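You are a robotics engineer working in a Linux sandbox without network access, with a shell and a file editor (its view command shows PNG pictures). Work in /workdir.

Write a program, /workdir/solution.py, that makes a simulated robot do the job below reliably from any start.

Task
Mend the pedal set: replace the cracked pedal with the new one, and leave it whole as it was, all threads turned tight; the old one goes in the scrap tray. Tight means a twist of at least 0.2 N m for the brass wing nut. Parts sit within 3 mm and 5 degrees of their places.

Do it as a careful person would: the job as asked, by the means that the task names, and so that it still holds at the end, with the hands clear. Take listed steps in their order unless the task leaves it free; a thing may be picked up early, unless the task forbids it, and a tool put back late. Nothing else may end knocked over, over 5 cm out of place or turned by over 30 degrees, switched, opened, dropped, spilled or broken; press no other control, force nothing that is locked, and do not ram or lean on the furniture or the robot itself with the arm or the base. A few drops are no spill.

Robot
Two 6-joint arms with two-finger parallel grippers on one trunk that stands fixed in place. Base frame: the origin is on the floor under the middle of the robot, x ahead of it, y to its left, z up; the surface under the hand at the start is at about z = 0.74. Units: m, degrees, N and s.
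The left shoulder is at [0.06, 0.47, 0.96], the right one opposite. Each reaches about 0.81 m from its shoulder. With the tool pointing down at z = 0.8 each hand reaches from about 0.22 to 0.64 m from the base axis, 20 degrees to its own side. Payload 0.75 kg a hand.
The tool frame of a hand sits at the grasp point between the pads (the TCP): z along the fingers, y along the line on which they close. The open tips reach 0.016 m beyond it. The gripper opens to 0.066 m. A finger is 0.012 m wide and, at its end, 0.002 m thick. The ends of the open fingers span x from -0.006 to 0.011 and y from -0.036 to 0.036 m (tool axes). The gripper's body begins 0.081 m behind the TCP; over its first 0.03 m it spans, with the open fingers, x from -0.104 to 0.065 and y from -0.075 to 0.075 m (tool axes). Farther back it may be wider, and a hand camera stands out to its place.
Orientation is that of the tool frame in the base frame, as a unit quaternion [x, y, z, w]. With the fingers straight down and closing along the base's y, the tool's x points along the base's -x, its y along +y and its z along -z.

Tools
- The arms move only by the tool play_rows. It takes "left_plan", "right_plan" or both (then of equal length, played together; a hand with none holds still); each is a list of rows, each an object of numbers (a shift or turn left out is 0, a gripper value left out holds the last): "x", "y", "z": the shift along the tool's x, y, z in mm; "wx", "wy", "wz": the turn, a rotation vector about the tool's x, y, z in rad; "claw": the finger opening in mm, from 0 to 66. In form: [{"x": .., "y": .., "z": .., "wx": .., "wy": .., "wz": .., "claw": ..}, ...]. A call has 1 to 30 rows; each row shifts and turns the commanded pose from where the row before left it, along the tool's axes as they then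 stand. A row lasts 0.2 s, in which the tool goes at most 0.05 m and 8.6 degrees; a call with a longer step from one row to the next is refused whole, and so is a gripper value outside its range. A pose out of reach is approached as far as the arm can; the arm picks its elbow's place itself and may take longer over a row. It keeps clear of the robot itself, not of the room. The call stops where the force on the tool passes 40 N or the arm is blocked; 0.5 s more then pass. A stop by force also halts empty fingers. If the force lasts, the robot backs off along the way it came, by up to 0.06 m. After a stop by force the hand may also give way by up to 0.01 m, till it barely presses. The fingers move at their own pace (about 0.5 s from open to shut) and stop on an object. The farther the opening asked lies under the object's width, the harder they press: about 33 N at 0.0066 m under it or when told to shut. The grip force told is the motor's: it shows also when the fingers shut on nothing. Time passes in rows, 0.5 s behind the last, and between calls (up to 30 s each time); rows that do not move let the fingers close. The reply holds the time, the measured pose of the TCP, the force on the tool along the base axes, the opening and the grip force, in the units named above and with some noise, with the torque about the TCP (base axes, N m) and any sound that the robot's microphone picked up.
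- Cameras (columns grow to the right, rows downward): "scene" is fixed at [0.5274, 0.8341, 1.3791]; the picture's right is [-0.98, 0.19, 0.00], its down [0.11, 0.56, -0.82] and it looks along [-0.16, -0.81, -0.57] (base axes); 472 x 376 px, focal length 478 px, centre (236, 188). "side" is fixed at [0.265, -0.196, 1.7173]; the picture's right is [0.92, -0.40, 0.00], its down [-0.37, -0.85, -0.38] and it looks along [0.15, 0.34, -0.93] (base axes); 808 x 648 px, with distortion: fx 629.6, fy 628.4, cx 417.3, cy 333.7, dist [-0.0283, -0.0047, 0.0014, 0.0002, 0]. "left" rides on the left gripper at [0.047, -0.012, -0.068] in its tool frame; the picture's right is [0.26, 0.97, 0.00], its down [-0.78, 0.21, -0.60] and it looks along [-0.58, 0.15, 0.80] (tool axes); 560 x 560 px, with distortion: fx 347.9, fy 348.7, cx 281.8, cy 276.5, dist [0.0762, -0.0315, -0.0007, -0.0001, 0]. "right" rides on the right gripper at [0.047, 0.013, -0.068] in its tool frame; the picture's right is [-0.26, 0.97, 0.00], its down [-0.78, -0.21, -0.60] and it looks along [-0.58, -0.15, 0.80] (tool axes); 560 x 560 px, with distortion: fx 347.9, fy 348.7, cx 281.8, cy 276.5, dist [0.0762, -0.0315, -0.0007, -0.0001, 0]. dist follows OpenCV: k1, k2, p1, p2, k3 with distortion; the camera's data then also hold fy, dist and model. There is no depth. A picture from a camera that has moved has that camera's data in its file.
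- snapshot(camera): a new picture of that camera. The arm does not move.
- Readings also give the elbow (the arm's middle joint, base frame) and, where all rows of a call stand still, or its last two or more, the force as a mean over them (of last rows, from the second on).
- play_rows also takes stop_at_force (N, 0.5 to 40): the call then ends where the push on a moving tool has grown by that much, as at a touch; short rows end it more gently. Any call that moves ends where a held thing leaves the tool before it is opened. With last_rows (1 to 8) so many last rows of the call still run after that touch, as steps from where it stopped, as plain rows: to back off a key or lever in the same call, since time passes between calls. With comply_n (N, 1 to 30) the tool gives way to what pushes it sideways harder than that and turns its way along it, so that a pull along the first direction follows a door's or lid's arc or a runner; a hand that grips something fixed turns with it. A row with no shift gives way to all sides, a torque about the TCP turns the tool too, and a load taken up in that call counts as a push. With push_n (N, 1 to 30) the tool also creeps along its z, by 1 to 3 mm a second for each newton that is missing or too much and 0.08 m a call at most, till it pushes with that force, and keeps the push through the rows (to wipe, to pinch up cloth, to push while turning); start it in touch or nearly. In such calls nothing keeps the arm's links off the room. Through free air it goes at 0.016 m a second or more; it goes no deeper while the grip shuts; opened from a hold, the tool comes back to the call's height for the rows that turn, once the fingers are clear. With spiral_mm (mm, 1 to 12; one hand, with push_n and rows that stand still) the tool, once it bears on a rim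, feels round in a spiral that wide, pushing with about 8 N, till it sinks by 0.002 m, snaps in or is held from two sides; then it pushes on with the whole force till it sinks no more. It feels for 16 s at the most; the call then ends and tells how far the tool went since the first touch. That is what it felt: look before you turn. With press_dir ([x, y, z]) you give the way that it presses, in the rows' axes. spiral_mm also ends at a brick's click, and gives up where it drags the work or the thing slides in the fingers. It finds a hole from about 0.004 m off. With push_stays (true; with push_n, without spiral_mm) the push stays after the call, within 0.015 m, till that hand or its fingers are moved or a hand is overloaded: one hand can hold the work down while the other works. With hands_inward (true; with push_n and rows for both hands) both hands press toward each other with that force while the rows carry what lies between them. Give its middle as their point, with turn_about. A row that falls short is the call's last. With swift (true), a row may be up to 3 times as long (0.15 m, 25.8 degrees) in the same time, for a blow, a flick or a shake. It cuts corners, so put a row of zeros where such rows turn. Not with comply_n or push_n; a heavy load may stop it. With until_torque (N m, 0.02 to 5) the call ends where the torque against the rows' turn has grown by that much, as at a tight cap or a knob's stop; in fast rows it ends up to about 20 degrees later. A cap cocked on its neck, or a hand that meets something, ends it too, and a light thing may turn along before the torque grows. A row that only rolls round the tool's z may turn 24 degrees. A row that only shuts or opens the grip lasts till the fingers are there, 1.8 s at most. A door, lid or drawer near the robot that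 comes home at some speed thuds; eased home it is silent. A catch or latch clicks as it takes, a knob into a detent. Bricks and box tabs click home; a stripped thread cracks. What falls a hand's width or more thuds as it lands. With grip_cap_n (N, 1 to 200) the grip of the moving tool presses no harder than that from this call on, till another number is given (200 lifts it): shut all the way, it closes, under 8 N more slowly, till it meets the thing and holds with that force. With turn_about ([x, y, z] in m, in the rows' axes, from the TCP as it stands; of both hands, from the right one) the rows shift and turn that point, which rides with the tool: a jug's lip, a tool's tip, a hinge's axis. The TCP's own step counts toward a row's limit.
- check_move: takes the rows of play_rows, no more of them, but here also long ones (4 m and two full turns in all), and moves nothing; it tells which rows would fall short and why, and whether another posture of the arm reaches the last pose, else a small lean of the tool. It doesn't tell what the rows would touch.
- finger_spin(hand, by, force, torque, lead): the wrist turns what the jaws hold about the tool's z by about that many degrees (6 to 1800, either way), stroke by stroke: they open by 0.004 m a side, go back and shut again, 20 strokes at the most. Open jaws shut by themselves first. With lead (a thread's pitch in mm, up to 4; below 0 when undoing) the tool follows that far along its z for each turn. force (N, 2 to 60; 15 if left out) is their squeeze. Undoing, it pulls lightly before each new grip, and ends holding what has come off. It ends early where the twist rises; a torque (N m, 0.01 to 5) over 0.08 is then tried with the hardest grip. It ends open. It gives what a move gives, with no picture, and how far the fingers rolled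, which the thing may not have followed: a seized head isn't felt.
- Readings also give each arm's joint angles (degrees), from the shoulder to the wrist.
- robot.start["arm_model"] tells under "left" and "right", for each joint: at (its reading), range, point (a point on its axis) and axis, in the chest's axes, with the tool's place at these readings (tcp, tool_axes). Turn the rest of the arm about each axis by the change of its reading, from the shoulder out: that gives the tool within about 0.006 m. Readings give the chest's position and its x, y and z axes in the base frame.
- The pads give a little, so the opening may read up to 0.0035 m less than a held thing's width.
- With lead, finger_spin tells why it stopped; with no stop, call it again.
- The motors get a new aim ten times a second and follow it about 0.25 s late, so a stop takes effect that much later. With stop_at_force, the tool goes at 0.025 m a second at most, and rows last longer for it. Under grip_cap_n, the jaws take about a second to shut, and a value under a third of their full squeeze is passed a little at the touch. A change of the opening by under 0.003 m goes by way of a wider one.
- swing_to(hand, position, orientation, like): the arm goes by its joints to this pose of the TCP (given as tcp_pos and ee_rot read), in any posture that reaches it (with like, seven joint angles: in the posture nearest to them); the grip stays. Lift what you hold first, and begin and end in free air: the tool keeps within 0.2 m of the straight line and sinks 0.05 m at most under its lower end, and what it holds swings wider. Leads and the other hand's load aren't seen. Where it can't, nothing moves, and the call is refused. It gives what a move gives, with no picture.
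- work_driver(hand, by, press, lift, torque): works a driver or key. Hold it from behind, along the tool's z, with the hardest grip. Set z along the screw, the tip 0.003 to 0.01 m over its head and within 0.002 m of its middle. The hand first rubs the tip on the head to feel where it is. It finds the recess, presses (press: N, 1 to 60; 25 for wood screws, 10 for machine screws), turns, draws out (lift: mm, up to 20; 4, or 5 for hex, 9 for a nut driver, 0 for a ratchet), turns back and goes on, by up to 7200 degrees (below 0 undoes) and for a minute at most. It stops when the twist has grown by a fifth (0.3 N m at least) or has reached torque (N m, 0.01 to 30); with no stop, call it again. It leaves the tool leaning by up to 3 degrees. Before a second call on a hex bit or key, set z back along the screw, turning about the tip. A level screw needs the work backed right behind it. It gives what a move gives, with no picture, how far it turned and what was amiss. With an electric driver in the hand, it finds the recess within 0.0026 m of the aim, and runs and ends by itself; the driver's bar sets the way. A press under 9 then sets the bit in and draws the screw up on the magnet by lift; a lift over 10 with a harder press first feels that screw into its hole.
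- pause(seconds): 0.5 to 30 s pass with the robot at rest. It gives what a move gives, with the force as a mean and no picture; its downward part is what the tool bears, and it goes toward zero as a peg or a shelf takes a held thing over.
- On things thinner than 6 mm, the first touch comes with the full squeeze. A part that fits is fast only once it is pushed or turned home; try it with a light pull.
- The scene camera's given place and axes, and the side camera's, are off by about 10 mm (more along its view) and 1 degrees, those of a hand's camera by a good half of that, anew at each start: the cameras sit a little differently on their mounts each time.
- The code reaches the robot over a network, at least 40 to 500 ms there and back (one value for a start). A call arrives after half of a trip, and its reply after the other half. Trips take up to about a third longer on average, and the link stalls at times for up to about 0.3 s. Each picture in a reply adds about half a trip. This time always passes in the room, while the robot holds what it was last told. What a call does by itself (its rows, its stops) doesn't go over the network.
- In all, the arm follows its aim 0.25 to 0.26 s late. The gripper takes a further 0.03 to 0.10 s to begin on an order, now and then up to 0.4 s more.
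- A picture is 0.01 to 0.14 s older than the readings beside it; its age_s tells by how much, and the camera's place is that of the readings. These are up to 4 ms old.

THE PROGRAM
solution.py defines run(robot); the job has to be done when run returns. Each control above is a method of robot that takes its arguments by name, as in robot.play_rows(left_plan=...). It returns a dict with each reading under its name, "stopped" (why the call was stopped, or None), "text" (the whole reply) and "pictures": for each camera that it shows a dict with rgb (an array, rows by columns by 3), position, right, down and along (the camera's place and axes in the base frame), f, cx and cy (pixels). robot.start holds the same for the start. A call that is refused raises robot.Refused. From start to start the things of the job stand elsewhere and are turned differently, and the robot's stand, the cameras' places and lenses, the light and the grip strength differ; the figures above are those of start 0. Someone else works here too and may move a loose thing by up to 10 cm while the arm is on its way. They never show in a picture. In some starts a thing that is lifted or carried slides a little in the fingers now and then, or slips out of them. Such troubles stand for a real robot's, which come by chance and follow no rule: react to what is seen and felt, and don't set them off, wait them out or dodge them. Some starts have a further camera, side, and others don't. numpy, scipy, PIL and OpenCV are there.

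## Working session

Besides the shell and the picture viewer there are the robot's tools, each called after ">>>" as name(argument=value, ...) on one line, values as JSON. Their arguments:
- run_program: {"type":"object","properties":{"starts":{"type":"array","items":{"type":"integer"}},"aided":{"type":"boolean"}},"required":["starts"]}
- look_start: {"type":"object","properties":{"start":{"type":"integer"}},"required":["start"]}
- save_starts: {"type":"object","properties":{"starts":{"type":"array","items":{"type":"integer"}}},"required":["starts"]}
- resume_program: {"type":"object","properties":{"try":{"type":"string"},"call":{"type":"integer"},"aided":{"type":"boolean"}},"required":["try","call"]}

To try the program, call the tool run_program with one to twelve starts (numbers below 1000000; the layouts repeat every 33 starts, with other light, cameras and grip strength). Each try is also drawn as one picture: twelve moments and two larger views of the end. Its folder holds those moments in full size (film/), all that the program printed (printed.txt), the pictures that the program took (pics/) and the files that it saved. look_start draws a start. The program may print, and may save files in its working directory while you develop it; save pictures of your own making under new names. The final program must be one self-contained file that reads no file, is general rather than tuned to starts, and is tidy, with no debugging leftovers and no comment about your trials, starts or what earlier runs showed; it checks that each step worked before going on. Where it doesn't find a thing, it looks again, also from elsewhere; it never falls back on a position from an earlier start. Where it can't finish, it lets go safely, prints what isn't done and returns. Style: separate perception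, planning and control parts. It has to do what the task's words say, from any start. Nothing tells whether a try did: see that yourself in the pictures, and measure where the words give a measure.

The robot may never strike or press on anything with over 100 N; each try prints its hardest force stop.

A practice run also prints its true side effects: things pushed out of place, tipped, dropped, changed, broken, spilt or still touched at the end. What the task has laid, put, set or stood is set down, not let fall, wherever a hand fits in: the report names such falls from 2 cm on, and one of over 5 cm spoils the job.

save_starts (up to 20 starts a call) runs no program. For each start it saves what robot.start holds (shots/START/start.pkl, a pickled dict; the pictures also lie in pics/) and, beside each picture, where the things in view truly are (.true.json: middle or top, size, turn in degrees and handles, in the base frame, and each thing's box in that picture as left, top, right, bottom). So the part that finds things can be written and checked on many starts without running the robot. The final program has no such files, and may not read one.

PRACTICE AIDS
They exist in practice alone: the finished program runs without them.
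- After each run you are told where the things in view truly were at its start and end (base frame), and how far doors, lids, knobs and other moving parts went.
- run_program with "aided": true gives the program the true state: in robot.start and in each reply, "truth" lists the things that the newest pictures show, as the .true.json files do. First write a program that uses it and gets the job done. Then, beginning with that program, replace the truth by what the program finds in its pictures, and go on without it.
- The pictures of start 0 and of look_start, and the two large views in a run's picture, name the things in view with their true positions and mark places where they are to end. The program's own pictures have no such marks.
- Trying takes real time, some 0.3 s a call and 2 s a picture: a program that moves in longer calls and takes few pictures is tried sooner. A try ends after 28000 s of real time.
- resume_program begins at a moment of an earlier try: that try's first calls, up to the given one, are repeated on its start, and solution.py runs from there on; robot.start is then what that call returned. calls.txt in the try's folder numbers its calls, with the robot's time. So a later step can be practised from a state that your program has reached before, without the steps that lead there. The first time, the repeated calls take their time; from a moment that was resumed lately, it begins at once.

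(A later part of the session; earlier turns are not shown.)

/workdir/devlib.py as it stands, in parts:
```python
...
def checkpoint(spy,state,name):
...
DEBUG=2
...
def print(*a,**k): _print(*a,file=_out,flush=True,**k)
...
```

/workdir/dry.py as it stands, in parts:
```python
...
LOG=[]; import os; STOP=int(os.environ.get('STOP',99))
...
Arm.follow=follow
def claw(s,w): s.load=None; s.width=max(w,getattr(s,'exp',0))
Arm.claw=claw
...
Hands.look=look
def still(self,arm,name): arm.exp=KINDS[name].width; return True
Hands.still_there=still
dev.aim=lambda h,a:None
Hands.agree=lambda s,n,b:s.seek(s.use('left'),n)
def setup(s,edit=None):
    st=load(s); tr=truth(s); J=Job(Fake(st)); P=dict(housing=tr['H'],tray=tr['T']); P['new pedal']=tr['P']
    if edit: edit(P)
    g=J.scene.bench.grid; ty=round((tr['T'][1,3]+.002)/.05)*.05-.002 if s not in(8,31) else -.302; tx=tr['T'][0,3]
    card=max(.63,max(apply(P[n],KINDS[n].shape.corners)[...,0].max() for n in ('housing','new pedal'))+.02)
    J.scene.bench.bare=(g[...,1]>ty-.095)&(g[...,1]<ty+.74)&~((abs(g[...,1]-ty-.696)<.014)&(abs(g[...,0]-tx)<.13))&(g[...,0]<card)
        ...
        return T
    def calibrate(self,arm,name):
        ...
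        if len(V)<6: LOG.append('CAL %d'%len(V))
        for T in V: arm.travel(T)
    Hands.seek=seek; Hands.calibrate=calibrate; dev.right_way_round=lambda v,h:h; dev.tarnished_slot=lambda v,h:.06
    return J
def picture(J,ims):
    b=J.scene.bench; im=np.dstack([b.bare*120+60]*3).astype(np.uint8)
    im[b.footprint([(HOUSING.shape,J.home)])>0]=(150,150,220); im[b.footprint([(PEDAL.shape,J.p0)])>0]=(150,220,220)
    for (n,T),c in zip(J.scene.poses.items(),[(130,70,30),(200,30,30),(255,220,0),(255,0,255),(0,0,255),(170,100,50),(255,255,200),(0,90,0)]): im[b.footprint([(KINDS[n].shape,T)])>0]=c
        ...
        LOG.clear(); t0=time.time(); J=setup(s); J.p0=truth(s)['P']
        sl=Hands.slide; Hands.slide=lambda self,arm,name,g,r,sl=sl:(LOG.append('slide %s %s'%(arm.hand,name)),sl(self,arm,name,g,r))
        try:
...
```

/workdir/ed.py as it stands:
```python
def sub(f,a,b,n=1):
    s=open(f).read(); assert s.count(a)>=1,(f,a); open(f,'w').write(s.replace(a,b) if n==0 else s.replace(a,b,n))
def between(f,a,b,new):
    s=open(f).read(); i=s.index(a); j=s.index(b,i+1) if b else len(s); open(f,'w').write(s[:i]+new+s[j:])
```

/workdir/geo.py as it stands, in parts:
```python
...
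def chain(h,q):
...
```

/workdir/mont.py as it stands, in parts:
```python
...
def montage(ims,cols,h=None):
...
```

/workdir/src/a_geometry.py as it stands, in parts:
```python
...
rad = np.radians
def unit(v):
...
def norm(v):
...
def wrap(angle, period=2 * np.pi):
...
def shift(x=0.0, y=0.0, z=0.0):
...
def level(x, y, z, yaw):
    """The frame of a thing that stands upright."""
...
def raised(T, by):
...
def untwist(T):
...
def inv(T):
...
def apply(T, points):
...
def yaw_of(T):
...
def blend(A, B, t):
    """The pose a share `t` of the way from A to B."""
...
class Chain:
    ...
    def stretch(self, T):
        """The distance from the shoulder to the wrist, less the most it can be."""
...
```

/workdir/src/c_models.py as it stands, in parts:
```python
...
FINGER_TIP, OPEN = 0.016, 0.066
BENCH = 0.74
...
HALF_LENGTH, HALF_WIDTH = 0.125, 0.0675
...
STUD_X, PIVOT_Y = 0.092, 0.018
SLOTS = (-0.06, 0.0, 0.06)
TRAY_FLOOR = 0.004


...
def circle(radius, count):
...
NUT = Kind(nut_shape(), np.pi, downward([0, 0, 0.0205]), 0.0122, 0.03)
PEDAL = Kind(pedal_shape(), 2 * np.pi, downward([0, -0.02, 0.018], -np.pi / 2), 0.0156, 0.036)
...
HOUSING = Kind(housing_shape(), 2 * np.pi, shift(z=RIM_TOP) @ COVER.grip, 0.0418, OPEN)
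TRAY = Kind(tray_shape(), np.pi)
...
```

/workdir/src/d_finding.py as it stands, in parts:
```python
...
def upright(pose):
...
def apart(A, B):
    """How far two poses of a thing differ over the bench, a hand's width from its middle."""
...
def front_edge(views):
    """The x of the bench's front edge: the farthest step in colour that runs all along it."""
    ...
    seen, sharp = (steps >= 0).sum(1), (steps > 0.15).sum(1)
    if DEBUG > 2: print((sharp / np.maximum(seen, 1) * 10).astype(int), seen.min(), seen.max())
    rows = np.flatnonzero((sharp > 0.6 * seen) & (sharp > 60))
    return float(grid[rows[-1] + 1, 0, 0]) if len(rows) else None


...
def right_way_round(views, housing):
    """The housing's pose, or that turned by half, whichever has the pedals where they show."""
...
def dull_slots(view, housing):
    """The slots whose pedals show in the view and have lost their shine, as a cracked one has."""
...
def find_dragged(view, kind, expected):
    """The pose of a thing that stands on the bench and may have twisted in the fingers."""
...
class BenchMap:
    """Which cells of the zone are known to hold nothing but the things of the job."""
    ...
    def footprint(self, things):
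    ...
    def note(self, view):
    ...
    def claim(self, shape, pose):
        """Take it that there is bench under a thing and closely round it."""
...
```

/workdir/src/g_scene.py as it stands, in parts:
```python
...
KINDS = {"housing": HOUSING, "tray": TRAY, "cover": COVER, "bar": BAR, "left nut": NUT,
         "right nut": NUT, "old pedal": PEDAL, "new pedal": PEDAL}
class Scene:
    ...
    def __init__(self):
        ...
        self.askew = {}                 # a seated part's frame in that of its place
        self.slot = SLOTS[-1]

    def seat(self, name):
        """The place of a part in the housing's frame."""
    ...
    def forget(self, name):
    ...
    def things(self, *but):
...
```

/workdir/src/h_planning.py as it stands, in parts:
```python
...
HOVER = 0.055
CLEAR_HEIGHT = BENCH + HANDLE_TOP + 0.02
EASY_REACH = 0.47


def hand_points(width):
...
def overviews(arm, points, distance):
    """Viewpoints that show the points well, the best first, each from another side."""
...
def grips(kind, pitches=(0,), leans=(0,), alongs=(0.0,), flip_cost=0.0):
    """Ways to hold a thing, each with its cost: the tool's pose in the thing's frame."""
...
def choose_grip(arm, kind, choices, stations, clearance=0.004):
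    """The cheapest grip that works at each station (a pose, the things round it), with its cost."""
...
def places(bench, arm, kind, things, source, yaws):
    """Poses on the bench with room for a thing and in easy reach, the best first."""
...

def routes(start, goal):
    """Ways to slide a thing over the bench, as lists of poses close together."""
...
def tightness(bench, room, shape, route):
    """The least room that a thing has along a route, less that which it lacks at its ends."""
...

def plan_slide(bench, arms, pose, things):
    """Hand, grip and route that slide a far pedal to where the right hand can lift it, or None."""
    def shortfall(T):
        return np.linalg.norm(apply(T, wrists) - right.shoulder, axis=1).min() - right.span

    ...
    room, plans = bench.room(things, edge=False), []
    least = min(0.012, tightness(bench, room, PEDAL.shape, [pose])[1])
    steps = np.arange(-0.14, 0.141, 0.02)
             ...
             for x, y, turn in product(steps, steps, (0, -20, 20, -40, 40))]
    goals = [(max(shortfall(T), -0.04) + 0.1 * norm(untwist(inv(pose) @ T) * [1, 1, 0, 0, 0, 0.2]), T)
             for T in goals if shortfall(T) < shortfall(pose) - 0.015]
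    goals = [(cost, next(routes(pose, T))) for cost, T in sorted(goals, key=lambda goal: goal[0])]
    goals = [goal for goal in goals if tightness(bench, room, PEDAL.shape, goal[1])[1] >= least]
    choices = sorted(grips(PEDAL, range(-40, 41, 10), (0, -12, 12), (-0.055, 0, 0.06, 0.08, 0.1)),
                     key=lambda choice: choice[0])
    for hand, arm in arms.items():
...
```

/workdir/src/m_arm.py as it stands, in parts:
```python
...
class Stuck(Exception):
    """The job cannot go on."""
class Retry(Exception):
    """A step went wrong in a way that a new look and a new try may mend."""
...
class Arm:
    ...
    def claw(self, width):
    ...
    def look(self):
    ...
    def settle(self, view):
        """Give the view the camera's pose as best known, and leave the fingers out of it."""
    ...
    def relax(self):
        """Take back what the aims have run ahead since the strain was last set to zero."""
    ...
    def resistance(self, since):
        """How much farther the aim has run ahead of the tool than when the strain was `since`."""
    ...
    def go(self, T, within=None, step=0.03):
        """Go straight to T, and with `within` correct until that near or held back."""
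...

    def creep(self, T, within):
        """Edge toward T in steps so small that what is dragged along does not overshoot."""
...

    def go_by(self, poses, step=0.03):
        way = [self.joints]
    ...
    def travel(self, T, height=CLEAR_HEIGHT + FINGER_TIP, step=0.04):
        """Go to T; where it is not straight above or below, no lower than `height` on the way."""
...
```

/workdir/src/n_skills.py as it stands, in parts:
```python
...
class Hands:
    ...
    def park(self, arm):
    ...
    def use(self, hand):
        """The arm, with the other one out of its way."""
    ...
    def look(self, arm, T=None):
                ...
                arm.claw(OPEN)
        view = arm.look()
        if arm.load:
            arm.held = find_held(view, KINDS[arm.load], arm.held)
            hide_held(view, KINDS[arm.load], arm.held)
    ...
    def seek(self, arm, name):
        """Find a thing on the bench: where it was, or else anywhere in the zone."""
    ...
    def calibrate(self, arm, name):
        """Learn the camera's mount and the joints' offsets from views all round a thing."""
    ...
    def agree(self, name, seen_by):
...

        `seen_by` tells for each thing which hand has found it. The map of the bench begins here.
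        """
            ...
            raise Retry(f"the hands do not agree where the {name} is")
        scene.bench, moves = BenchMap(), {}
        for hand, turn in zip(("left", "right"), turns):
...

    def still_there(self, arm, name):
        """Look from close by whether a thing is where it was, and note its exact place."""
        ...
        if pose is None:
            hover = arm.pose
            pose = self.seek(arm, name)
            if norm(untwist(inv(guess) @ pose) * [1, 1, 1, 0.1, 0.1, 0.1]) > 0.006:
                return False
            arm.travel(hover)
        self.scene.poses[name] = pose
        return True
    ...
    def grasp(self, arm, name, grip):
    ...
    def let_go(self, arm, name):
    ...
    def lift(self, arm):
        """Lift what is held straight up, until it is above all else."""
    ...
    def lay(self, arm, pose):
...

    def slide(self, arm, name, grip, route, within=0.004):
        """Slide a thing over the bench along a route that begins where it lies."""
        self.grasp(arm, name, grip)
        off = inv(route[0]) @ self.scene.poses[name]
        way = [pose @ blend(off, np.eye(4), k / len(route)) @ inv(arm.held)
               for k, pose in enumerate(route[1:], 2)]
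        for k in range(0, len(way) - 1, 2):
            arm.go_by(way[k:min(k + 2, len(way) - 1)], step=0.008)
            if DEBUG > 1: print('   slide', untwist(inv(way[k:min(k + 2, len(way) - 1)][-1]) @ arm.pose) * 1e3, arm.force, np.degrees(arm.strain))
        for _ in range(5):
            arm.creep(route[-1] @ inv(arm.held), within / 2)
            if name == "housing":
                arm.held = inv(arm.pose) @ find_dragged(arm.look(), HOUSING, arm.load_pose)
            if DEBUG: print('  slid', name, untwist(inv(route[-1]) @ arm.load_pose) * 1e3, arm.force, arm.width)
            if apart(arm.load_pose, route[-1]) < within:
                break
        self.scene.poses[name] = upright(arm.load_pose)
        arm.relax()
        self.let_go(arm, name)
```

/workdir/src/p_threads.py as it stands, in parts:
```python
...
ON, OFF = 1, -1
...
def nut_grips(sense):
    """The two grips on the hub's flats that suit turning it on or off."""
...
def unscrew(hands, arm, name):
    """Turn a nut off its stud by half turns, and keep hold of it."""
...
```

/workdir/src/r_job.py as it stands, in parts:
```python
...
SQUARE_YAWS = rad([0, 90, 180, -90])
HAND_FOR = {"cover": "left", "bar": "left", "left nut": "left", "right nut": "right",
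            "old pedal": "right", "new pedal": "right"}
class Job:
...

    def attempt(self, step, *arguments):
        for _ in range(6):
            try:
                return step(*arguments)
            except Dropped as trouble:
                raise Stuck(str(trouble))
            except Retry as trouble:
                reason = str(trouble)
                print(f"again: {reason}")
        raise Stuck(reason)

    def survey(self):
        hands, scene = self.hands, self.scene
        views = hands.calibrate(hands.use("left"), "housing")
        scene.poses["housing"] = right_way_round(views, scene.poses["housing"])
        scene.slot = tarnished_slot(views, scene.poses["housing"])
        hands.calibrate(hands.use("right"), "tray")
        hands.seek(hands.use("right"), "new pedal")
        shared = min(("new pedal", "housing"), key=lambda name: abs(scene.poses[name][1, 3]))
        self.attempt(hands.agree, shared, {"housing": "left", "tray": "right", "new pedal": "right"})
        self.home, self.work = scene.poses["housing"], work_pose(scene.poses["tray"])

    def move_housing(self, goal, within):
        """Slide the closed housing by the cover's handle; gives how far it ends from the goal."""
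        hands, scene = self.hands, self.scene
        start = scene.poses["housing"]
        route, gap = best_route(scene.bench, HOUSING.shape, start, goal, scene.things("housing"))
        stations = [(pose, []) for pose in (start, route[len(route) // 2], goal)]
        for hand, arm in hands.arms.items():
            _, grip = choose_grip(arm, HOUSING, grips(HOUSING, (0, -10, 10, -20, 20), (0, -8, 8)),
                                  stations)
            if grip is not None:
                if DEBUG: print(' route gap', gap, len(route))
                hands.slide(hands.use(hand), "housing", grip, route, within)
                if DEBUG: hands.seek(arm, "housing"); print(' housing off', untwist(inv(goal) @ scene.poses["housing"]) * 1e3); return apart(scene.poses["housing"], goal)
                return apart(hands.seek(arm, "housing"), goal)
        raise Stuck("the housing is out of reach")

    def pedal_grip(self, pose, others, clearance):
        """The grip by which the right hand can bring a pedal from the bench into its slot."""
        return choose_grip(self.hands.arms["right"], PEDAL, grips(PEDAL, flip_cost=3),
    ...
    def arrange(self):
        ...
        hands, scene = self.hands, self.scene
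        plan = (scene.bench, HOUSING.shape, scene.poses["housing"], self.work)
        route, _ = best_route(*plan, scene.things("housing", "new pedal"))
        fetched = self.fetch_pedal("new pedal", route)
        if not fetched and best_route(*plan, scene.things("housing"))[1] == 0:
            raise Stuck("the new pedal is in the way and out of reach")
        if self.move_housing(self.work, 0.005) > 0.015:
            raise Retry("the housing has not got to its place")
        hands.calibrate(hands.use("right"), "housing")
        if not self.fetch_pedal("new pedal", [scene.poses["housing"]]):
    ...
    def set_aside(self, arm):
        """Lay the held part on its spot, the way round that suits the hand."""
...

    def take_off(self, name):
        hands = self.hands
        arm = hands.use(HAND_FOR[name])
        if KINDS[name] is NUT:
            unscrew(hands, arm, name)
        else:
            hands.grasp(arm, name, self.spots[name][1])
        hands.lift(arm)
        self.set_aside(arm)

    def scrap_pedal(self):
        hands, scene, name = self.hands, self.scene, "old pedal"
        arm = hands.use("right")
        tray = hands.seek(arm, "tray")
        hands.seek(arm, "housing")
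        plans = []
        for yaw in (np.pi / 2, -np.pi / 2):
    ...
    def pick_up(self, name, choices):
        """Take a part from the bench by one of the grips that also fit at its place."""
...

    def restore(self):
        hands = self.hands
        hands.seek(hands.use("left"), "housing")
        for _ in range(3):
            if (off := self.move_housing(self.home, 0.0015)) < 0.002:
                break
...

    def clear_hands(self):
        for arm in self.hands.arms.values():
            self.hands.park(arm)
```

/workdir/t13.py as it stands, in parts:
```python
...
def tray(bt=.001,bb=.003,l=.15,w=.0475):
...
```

```bash
cd /workdir && python3 - <<'E'
from ed import *
sub('src/d_finding.py',"    if DEBUG > 2: print((sharp / np.maximum(seen, 1) * 10).astype(int), seen.min(), seen.max())\n","")
f='src/c_models.py'
sub(f,'''SLOTS = (-0.06, 0.0, 0.06)
''','''SLOTS = (-0.06, 0.0, 0.06)
SLOT = SLOTS[-1]                    # the new pedal bends to the right, so this is its slot
''')
f='src/g_scene.py'
sub(f,"        self.slot = SLOTS[-1]\n","")
sub(f,"self.slot","SLOT",0)
f='src/h_planning.py'
sub(f,'''EASY_REACH = 0.47
''','''EASY_REACH = 0.47
RUN_IN = 0.045
''')
between(f,'def routes(start, goal):','def plan_slide','''def curve(start, goal, bends=(0, 0, 0)):
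    """Poses close together from start to goal; `bends` make x, y or the turn come early or late."""
    move = np.r_[(goal - start)[:2, 3], wrap(yaw_of(goal) - yaw_of(start))]
    t = np.linspace(0, 1, int(max(norm(move[:2]) / 0.02, abs(move[2]) / rad(4))) + 2)[:, None]
    return [level(*(start[:2, 3] + [x, y]), BENCH, yaw_of(start) + turn)
            for x, y, turn in (t + np.array(bends) * t * (1 - t)) * move]


def gaps_along(bench, room, shape, route):
    return np.array([room[bench.footprint([(shape, pose)]) > 0].min(initial=1.0) for pose in route])


def best_route(bench, start, goal, things):
    """A roomy way to slide the housing, and the least gap along it.

    The housing turns easily only while it slides, and stops where it should only at the end of
    an even sweep: so the turn is spread over the way, which ends with a straight run-in.
    """
    def cost(route):
        steps = np.array([untwist(inv(a) @ b) for a, b in zip(route, route[1:])])
        lengths = np.linalg.norm(steps[:, :2], axis=1)
        lack = np.maximum(0.03 - gaps_along(bench, room, HOUSING.shape, route), 0)
        return (1e4 * (lack ** 2).max() + 1e4 * (lack ** 2).mean() + 8 * lengths.sum()
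                + 0.1 * (abs(steps[:, 5]) / (lengths + 0.002)).max())

    room = bench.room(things, edge=False)
    nearest = min(start[0, 3], goal[0, 3]) - 0.001
    corners = [shift(*way) @ goal for way in circle(RUN_IN, 8) if goal[0, 3] + way[0] > nearest]
    route = min((curve(start, corner, bends) + curve(corner, goal)[1:] for corner in corners
                 for bends in product((0, -1, 1), (0, -1, 1), (0, -0.6, 0.6))), key=cost)
    return route, gaps_along(bench, room, HOUSING.shape, route).min()


def work_pose(scene, right):
    """Where the housing is in reach of both hands, with room for a pedal beside the tray."""
    tray_edge = apply(scene.poses["tray"], TRAY.shape.corners)[..., 1].max()
    pose = level(max(0.355, scene.bench.front + HALF_WIDTH + 0.015),
                 np.clip(tray_edge + 0.225, 0.025, 0.095), BENCH, -np.pi / 2)
    while max(right.chain.stretch(raised(pose @ scene.seat(name) @ KINDS[name].grip, HOVER))
              for name in ("right nut", "new pedal")) > -0.013 and pose[1, 3] > -0.02:
        pose = shift(y=-0.002) @ pose
    return pose


''')
sub(f,"least = min(0.012, tightness(bench, room, PEDAL.shape, [pose])[1])","least = min(0.012, *gaps_along(bench, room, PEDAL.shape, [pose]))")
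sub(f,'''             for T in goals if shortfall(T) < shortfall(pose) - 0.015]
    goals = [(cost, next(routes(pose, T))) for cost, T in sorted(goals, key=lambda goal: goal[0])]
    goals = [goal for goal in goals if tightness(bench, room, PEDAL.shape, goal[1])[1] >= least]
''','''             for T in goals if shortfall(T) < shortfall(pose) - 0.015
             and apply(T, PEDAL.shape.corners)[..., 0].min() > bench.corner[0]]
    goals = [(cost, curve(pose, T)) for cost, T in sorted(goals, key=lambda goal: goal[0])]
    goals = [goal for goal in goals if gaps_along(bench, room, PEDAL.shape, goal[1]).min() >= least]
''')
f='src/m_arm.py'
between(f,'    def creep(self','    def go_by','')
f='src/n_skills.py'
sub(f,'''        view = arm.look()
        if arm.load:''','''        view = arm.look()
        view.front = self.scene.bench.front
        if arm.load:''')
between(f,"        scene.bench, moves = BenchMap(), {}","    def still_there",'''        moves = {}
        for hand, turn in zip(("left", "right"), turns):
            before = arms[hand].pose
            arms[hand].offsets[0] += turn
            moves[hand] = arms[hand].pose @ inv(before)
        for thing, hand in {**seen_by, name: "left"}.items():
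            scene.poses[thing] = moves[hand] @ scene.poses[thing]

    def map_bench(self):
        """Find the bench's front edge, and begin the map of the bench with the views so far."""
        scene, arm = self.scene, self.use("left")
        strip = np.array(list(product((0.2, 0.33), (0.0, 0.15, 0.3), [BENCH])))
        further = overviews(arm, strip, 0.29)
        while not (front := front_edge([arm.settle(view) for arm, view in self.early_views])):
            if (T := next(further, None)) is None:
                raise Stuck("the edge of the bench is not to be found")
            self.look(arm, T)
        scene.bench = BenchMap(front)
        for shape, pose in scene.things():
            scene.bench.claim(shape, pose)
        for _, view in self.early_views:
            view.front = front
            scene.bench.note(view)
        self.early_views = None

''')
sub(f,"`seen_by` tells for each thing which hand has found it. The map of the bench begins here.","`seen_by` tells for each thing which hand has found it.")
sub(f,'''            hover = arm.pose
''','''            hover, width = arm.pose, arm.width
''')
sub(f,'''            arm.travel(hover)
''','''            arm.claw(min(width, OPEN))
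            arm.travel(hover)
''')
between(f,'    def slide(self',None,'''    def slide(self, arm, name, grip, route, within=0.004):
        """Slide a thing over the bench along a route that begins where it lies."""
        def holding(pose):
            T = pose @ inv(arm.held)
            return raised(T, arm.pose[2, 3] - T[2, 3])

        self.grasp(arm, name, grip)
        off = inv(route[0]) @ self.scene.poses[name]
        way = [pose @ blend(off, np.eye(4), k / len(route)) for k, pose in enumerate(route[1:], 2)]
        for part in np.array_split(way, (len(way) + 1) // 2):
            arm.go_by([holding(pose) for pose in part], step=0.008)
            if DEBUG > 1: print('   slide', untwist(inv(part[-1]) @ arm.load_pose) * 1e3, arm.force, np.degrees(arm.strain), arm.width)
        square, back = arm.held, unit((route[-2] - route[-1])[:3, 3])
        for sweeps_left in range(4, -1, -1) if name == "housing" else ():
            arm.held = inv(arm.pose) @ find_dragged(arm.look(), HOUSING, arm.load_pose)
            if DEBUG: print('  slid', name, untwist(inv(route[-1]) @ arm.load_pose) * 1e3, arm.force, arm.width, arm.resistance(0))
            if (apart(arm.load_pose, route[-1]) < within or not sweeps_left
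                    or abs(yaw_of(inv(square) @ arm.held)) > rad(6)):
                break
            run_up = 0.75 * RUN_IN + 2 * min(arm.resistance(0), 0.02)
            arm.go_by([shift(*(run_up * back)) @ holding(route[-1]), holding(route[-1])], step=0.008)
        self.scene.poses[name] = upright(arm.load_pose)
        arm.relax()
        self.let_go(arm, name)

    def find_dropped(self, arm):
        """Withdraw the hand that has lost its load, and see where that has come to lie."""
        name, last, scene = arm.load, arm.load_pose, self.scene
        arm.load = None
        arm.go(raised(arm.pose, HOVER), step=0.02)
        scene.forget(name)
        scene.poses[name] = upright(last)
        if DEBUG: print(' DROPPED', name, last[:3, 3], apply(inv(scene.poses['housing']), last[:3, 3]))
        self.seek(arm, name)


''')
f='src/r_job.py'
between(f,'    def attempt(self','    def pedal_grip','''    def attempt(self, step, *arguments):
        for _ in range(6):
            try:
                return step(*arguments)
            except Retry as trouble:
                reason = str(trouble)
                print(f"again: {reason}")
            for arm in self.hands.arms.values():
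                if arm.load:
                    if DEBUG: checkpoint(arm.robot, self, 'drop%d' % arm.robot.n)
                    self.hands.find_dropped(arm)
        raise Stuck(reason)

    def survey(self):
        hands, scene = self.hands, self.scene
        views = hands.calibrate(hands.use("left"), "housing")
        scene.poses["housing"] = right_way_round(views, scene.poses["housing"])
        dull = [slot for view in views for slot in dull_slots(view, scene.poses["housing"])]
        if len(dull) > 2 and SLOT not in dull:
            raise Stuck("the new pedal is not a spare for the cracked one")
        hands.calibrate(hands.use("right"), "tray")
        hands.seek(hands.use("right"), "new pedal")
        shared = min(("new pedal", "housing"), key=lambda name: abs(scene.poses[name][1, 3]))
        self.attempt(hands.agree, shared, {"housing": "left", "tray": "right", "new pedal": "right"})
        hands.map_bench()
        self.home, self.work = scene.poses["housing"], work_pose(scene, hands.arms["right"])
        if DEBUG: print(' front', scene.bench.front, 'work', self.work[:2, 3] * 1e3)

    def move_housing(self, goal, within):
        """Slide the closed housing to the goal by the cover's handle."""
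        hands, scene = self.hands, self.scene
        for _ in range(3):
            start = scene.poses["housing"]
            if apart(start, goal) < within:
                return
            route, gap = best_route(scene.bench, start, goal, scene.things("housing"))
            stations = [(pose, []) for pose in (start, route[len(route) // 2], route[-4], goal)]
            choices = list(grips(HOUSING, (0, -10, 10, -20, 20), (0, -8, 8)))
            for hand, arm in hands.arms.items():
                if (grip := choose_grip(arm, HOUSING, choices, stations)[1]) is not None:
                    break
            else:
                raise Stuck("the housing is out of reach")
            if DEBUG: print(' route gap', gap, len(route), hand)
            hands.slide(hands.use(hand), "housing", grip, route, 0.8 * within)
            hands.still_there(arm, "housing")
            if DEBUG: print(' housing off', untwist(inv(goal) @ scene.poses["housing"]) * 1e3)
        if apart(scene.poses["housing"], goal) > 0.012:
            raise Retry("the housing has not got to its place")

''')
sub(f,'''        if not fetched and best_route(*plan, scene.things("housing"))[1] == 0:''','''        if not fetched and best_route(*plan, scene.things("housing"))[1] < 0.003:''')
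sub(f,'plan = (scene.bench, HOUSING.shape, scene.poses["housing"], self.work)','plan = (scene.bench, scene.poses["housing"], self.work)')
sub(f,'''        if self.move_housing(self.work, 0.005) > 0.015:
            raise Retry("the housing has not got to its place")
''','''        self.move_housing(self.work, 0.006)
''')
between(f,'    def restore(self)','    def clear_hands','''    def restore(self):
        self.hands.seek(self.hands.use("left"), "housing")
        self.move_housing(self.home, 0.0022)

''')
E
sed -n '/def plan_lift/,/def arrange/p' src/r_job.py
```

```text
    def plan_lift(self, name, later):
        """Grip and place for lifting a pedal to where it is easy to take `later`, or None."""
        arm, scene = self.hands.arms["right"], self.scene
        pose, others = scene.poses[name], scene.things(name)
        choices = [choice for choice in grips(PEDAL, range(-30, 31, 10))
                   if grip_works(arm, PEDAL, pose @ choice[1], others)]
        goals = places(scene.bench, arm, PEDAL, later, pose, rad([-90, 90, -80, 100, -100, 80]))
        for goal in islice(goals, 200 if choices else 0):
            _, grip = choose_grip(arm, PEDAL, choices, [(pose, others), (goal, others)])
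            if grip is not None and self.pedal_grip(goal, later, 0.011) is not None:
                return grip, goal
        return None

    def fetch_pedal(self, name, route):
        """Bring a pedal into the right hand's reach and out of the housing's route, if it can be."""
        hands, scene = self.hands, self.scene
        swept = [(scene.kind("housing").shape, pose) for pose in route]
        for _ in range(6):
            pose, later = scene.poses[name], scene.things(name) + swept
            room = scene.bench.distance_from(swept)[scene.bench.footprint([(PEDAL.shape, pose)]) > 0]
            if room.min(initial=1) > 0.007 and self.pedal_grip(pose, later, 0.004) is not None:
                return True
            if plan := self.plan_lift(name, later):
                arm, (grip, goal) = hands.use("right"), plan
                if DEBUG: print(' stage to', goal[:2, 3], np.degrees(yaw_of(goal)), untwist(inv(PEDAL.grip) @ grip))
                hands.grasp(arm, name, grip)
                hands.lift(arm)
                hands.lay(arm, goal)
            elif plan := plan_slide(scene.bench, hands.arms, pose, scene.things(name)):
                hand, grip, way = plan
                if DEBUG: print(' draw', hand, untwist(inv(PEDAL.grip) @ grip), way[-1][:2, 3], np.degrees(yaw_of(way[-1])))
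                hands.slide(hands.use(hand), name, grip, way)
            else:
                break
            hands.seek(hands.use("right"), name)
        return False

    def arrange(self):
```

```bash
cd /workdir && python3 - <<'E'
from ed import *
f='src/h_planning.py'
sub(f,"return np.linalg.norm(apply(T, wrists) - right.shoulder, axis=1).min() - right.span","return max(np.linalg.norm(apply(T, wrists) - right.shoulder, axis=1).min() - right.span, -0.04)")
sub(f,"goals = [(max(shortfall(T), -0.04) + 0.1","goals = [(shortfall(T) + 0.1")
sub(f,"shortfall(pose) - 0.015","shortfall(pose) - 0.008")
f='src/r_job.py'
between(f,'    def take_off(self','    def scrap_pedal','''    def take_off(self, name):
        hands, scene, kind = self.hands, self.scene, KINDS[name]
        arm, spot = hands.use(HAND_FOR[name]), self.spots[name][0]
        if name not in scene.seated:
            if norm((scene.poses[name] - spot)[:2, 3]) < 0.01:
                return
            self.pick_up(name, [(0, grip) for grip in nut_grips(ON)] if kind is NUT else grips(kind))
        elif kind is NUT:
            unscrew(hands, arm, name)
            hands.lift(arm)
        else:
            hands.grasp(arm, name, self.spots[name][1])
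            hands.lift(arm)
        self.set_aside(arm)

''')
between(f,'    def clear_hands',None,'''    def clear_hands(self):
        """Set down what is still held, let go, and draw both hands back."""
        hands, scene = self.hands, self.scene
        for arm in hands.arms.values():
            if arm.load not in (None, "housing"):
                try:
                    hands.lift(arm)
                    pose = upright(arm.load_pose)
                    hands.lay(arm, next(places(scene.bench, arm, KINDS[arm.load], scene.things(),
                                               pose, yaw_of(pose) + SQUARE_YAWS), pose))
                except Dropped as trouble:
                    print(f"Besides, {trouble}.")
            arm.load = None
            arm.relax()
            arm.claw(min(arm.width + 0.015, OPEN))
            hands.park(arm)


def run(robot):
    job = Job(robot)
    steps = job.steps()
    try:
        while steps:
            job.attempt(*steps[0][1:])
            steps.pop(0)
    except (Stuck, robot.Refused) as trouble:
        print(f"Stopped: {trouble}. Not done: {'; '.join(step[0] for step in steps)}.")
    job.clear_hands()


''')
f='dry.py'
sub(f,"Hands.agree=lambda s,n,b:s.seek(s.use('left'),n)","Hands.agree=lambda s,n,b:s.seek(s.use('left'),n)\nHands.map_bench=lambda s:None\nArm.look=lambda s:None\ndev.find_dragged=lambda v,k,e:e\ndev.is_below=lambda *a:True\ndev.dull_slots=lambda *a:[]")
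sub(f,"    g=J.scene.bench.grid;","    J.scene.bench=BenchMap({8:.3,31:.2}.get(s,tr['T'][0,3]-.225))\n    g=J.scene.bench.grid;")
sub(f,"        for T in V: arm.travel(T)\n","        for T in V: arm.travel(T)\n        return []\n")
sub(f,"lambda self,arm,name,g,r,sl=sl:","lambda self,arm,name,g,r,w=.004,sl=sl:")
sub(f,"    im[b.footprint([(HOUSING.shape,J.home)])>0]=(150,150,220)","    im[b.footprint([(HOUSING.shape,T) for T in ROUTES[-1]])>0]=(120,120,200); im[b.footprint([(HOUSING.shape,J.home)])>0]=(150,150,220)")
sub(f,"(LOG.append('slide %s %s'%(arm.hand,name)),","(ROUTES.append(r) if name=='housing' else 0,LOG.append('slide %s %s'%(arm.hand,name)),")
sub(f,"LOG=[];","LOG=[]; ROUTES=[[]];")
sub(f,"def still(self,arm,name): arm.exp=KINDS[name].width; return True","def still(self,arm,name): arm.exp=KINDS[name].width; return True\nArm.exp=0")
sub(f,"def claw(s,w): s.load=None; s.width=max(w,getattr(s,'exp',0))","def claw(s,w): s.load=None; s.width=max(w,s.exp)")
E
(OUT=v/m1.png python3 dry.py $(seq 0 16) > v/d1.txt 2>&1 &  OUT=v/m2.png python3 dry.py $(seq 17 32) > v/d2.txt 2>&1; wait); cat v/d1.txt v/d2.txt | cut -c1-200
```

```text
0 13s ['slide left new pedal']
1 12s []
2 14s []
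3 11s []
4 14s []
5 16s []
6 13s []
7 15s ['slide left new pedal']
8 11s ['slide right new pedal']
9 17s []
10 13s []
11 14s []
12 13s []
13 12s []
14 16s []
15 14s []
16 15s []
17 13s []
18 15s ['slide right new pedal']
19 9s []
20 14s []
21 13s []
22 17s ['slide right new pedal']
23 16s []
24 15s ['slide left new pedal']
25 13s []
26 12s []
27 18s ['slide left new pedal']
28 15s []
29 19s []
30 12s []
31 12s []
32 18s []
```

```bash
cd /workdir && python3 - <<'E'
from mont import *
a,b=cv2.imread('v/m1.png'),cv2.imread('v/m2.png'); cv2.imwrite('v/m.png',montage([a,b],1))
E
python3 build.py devlib.py e.py
```

```text
(no output)
```

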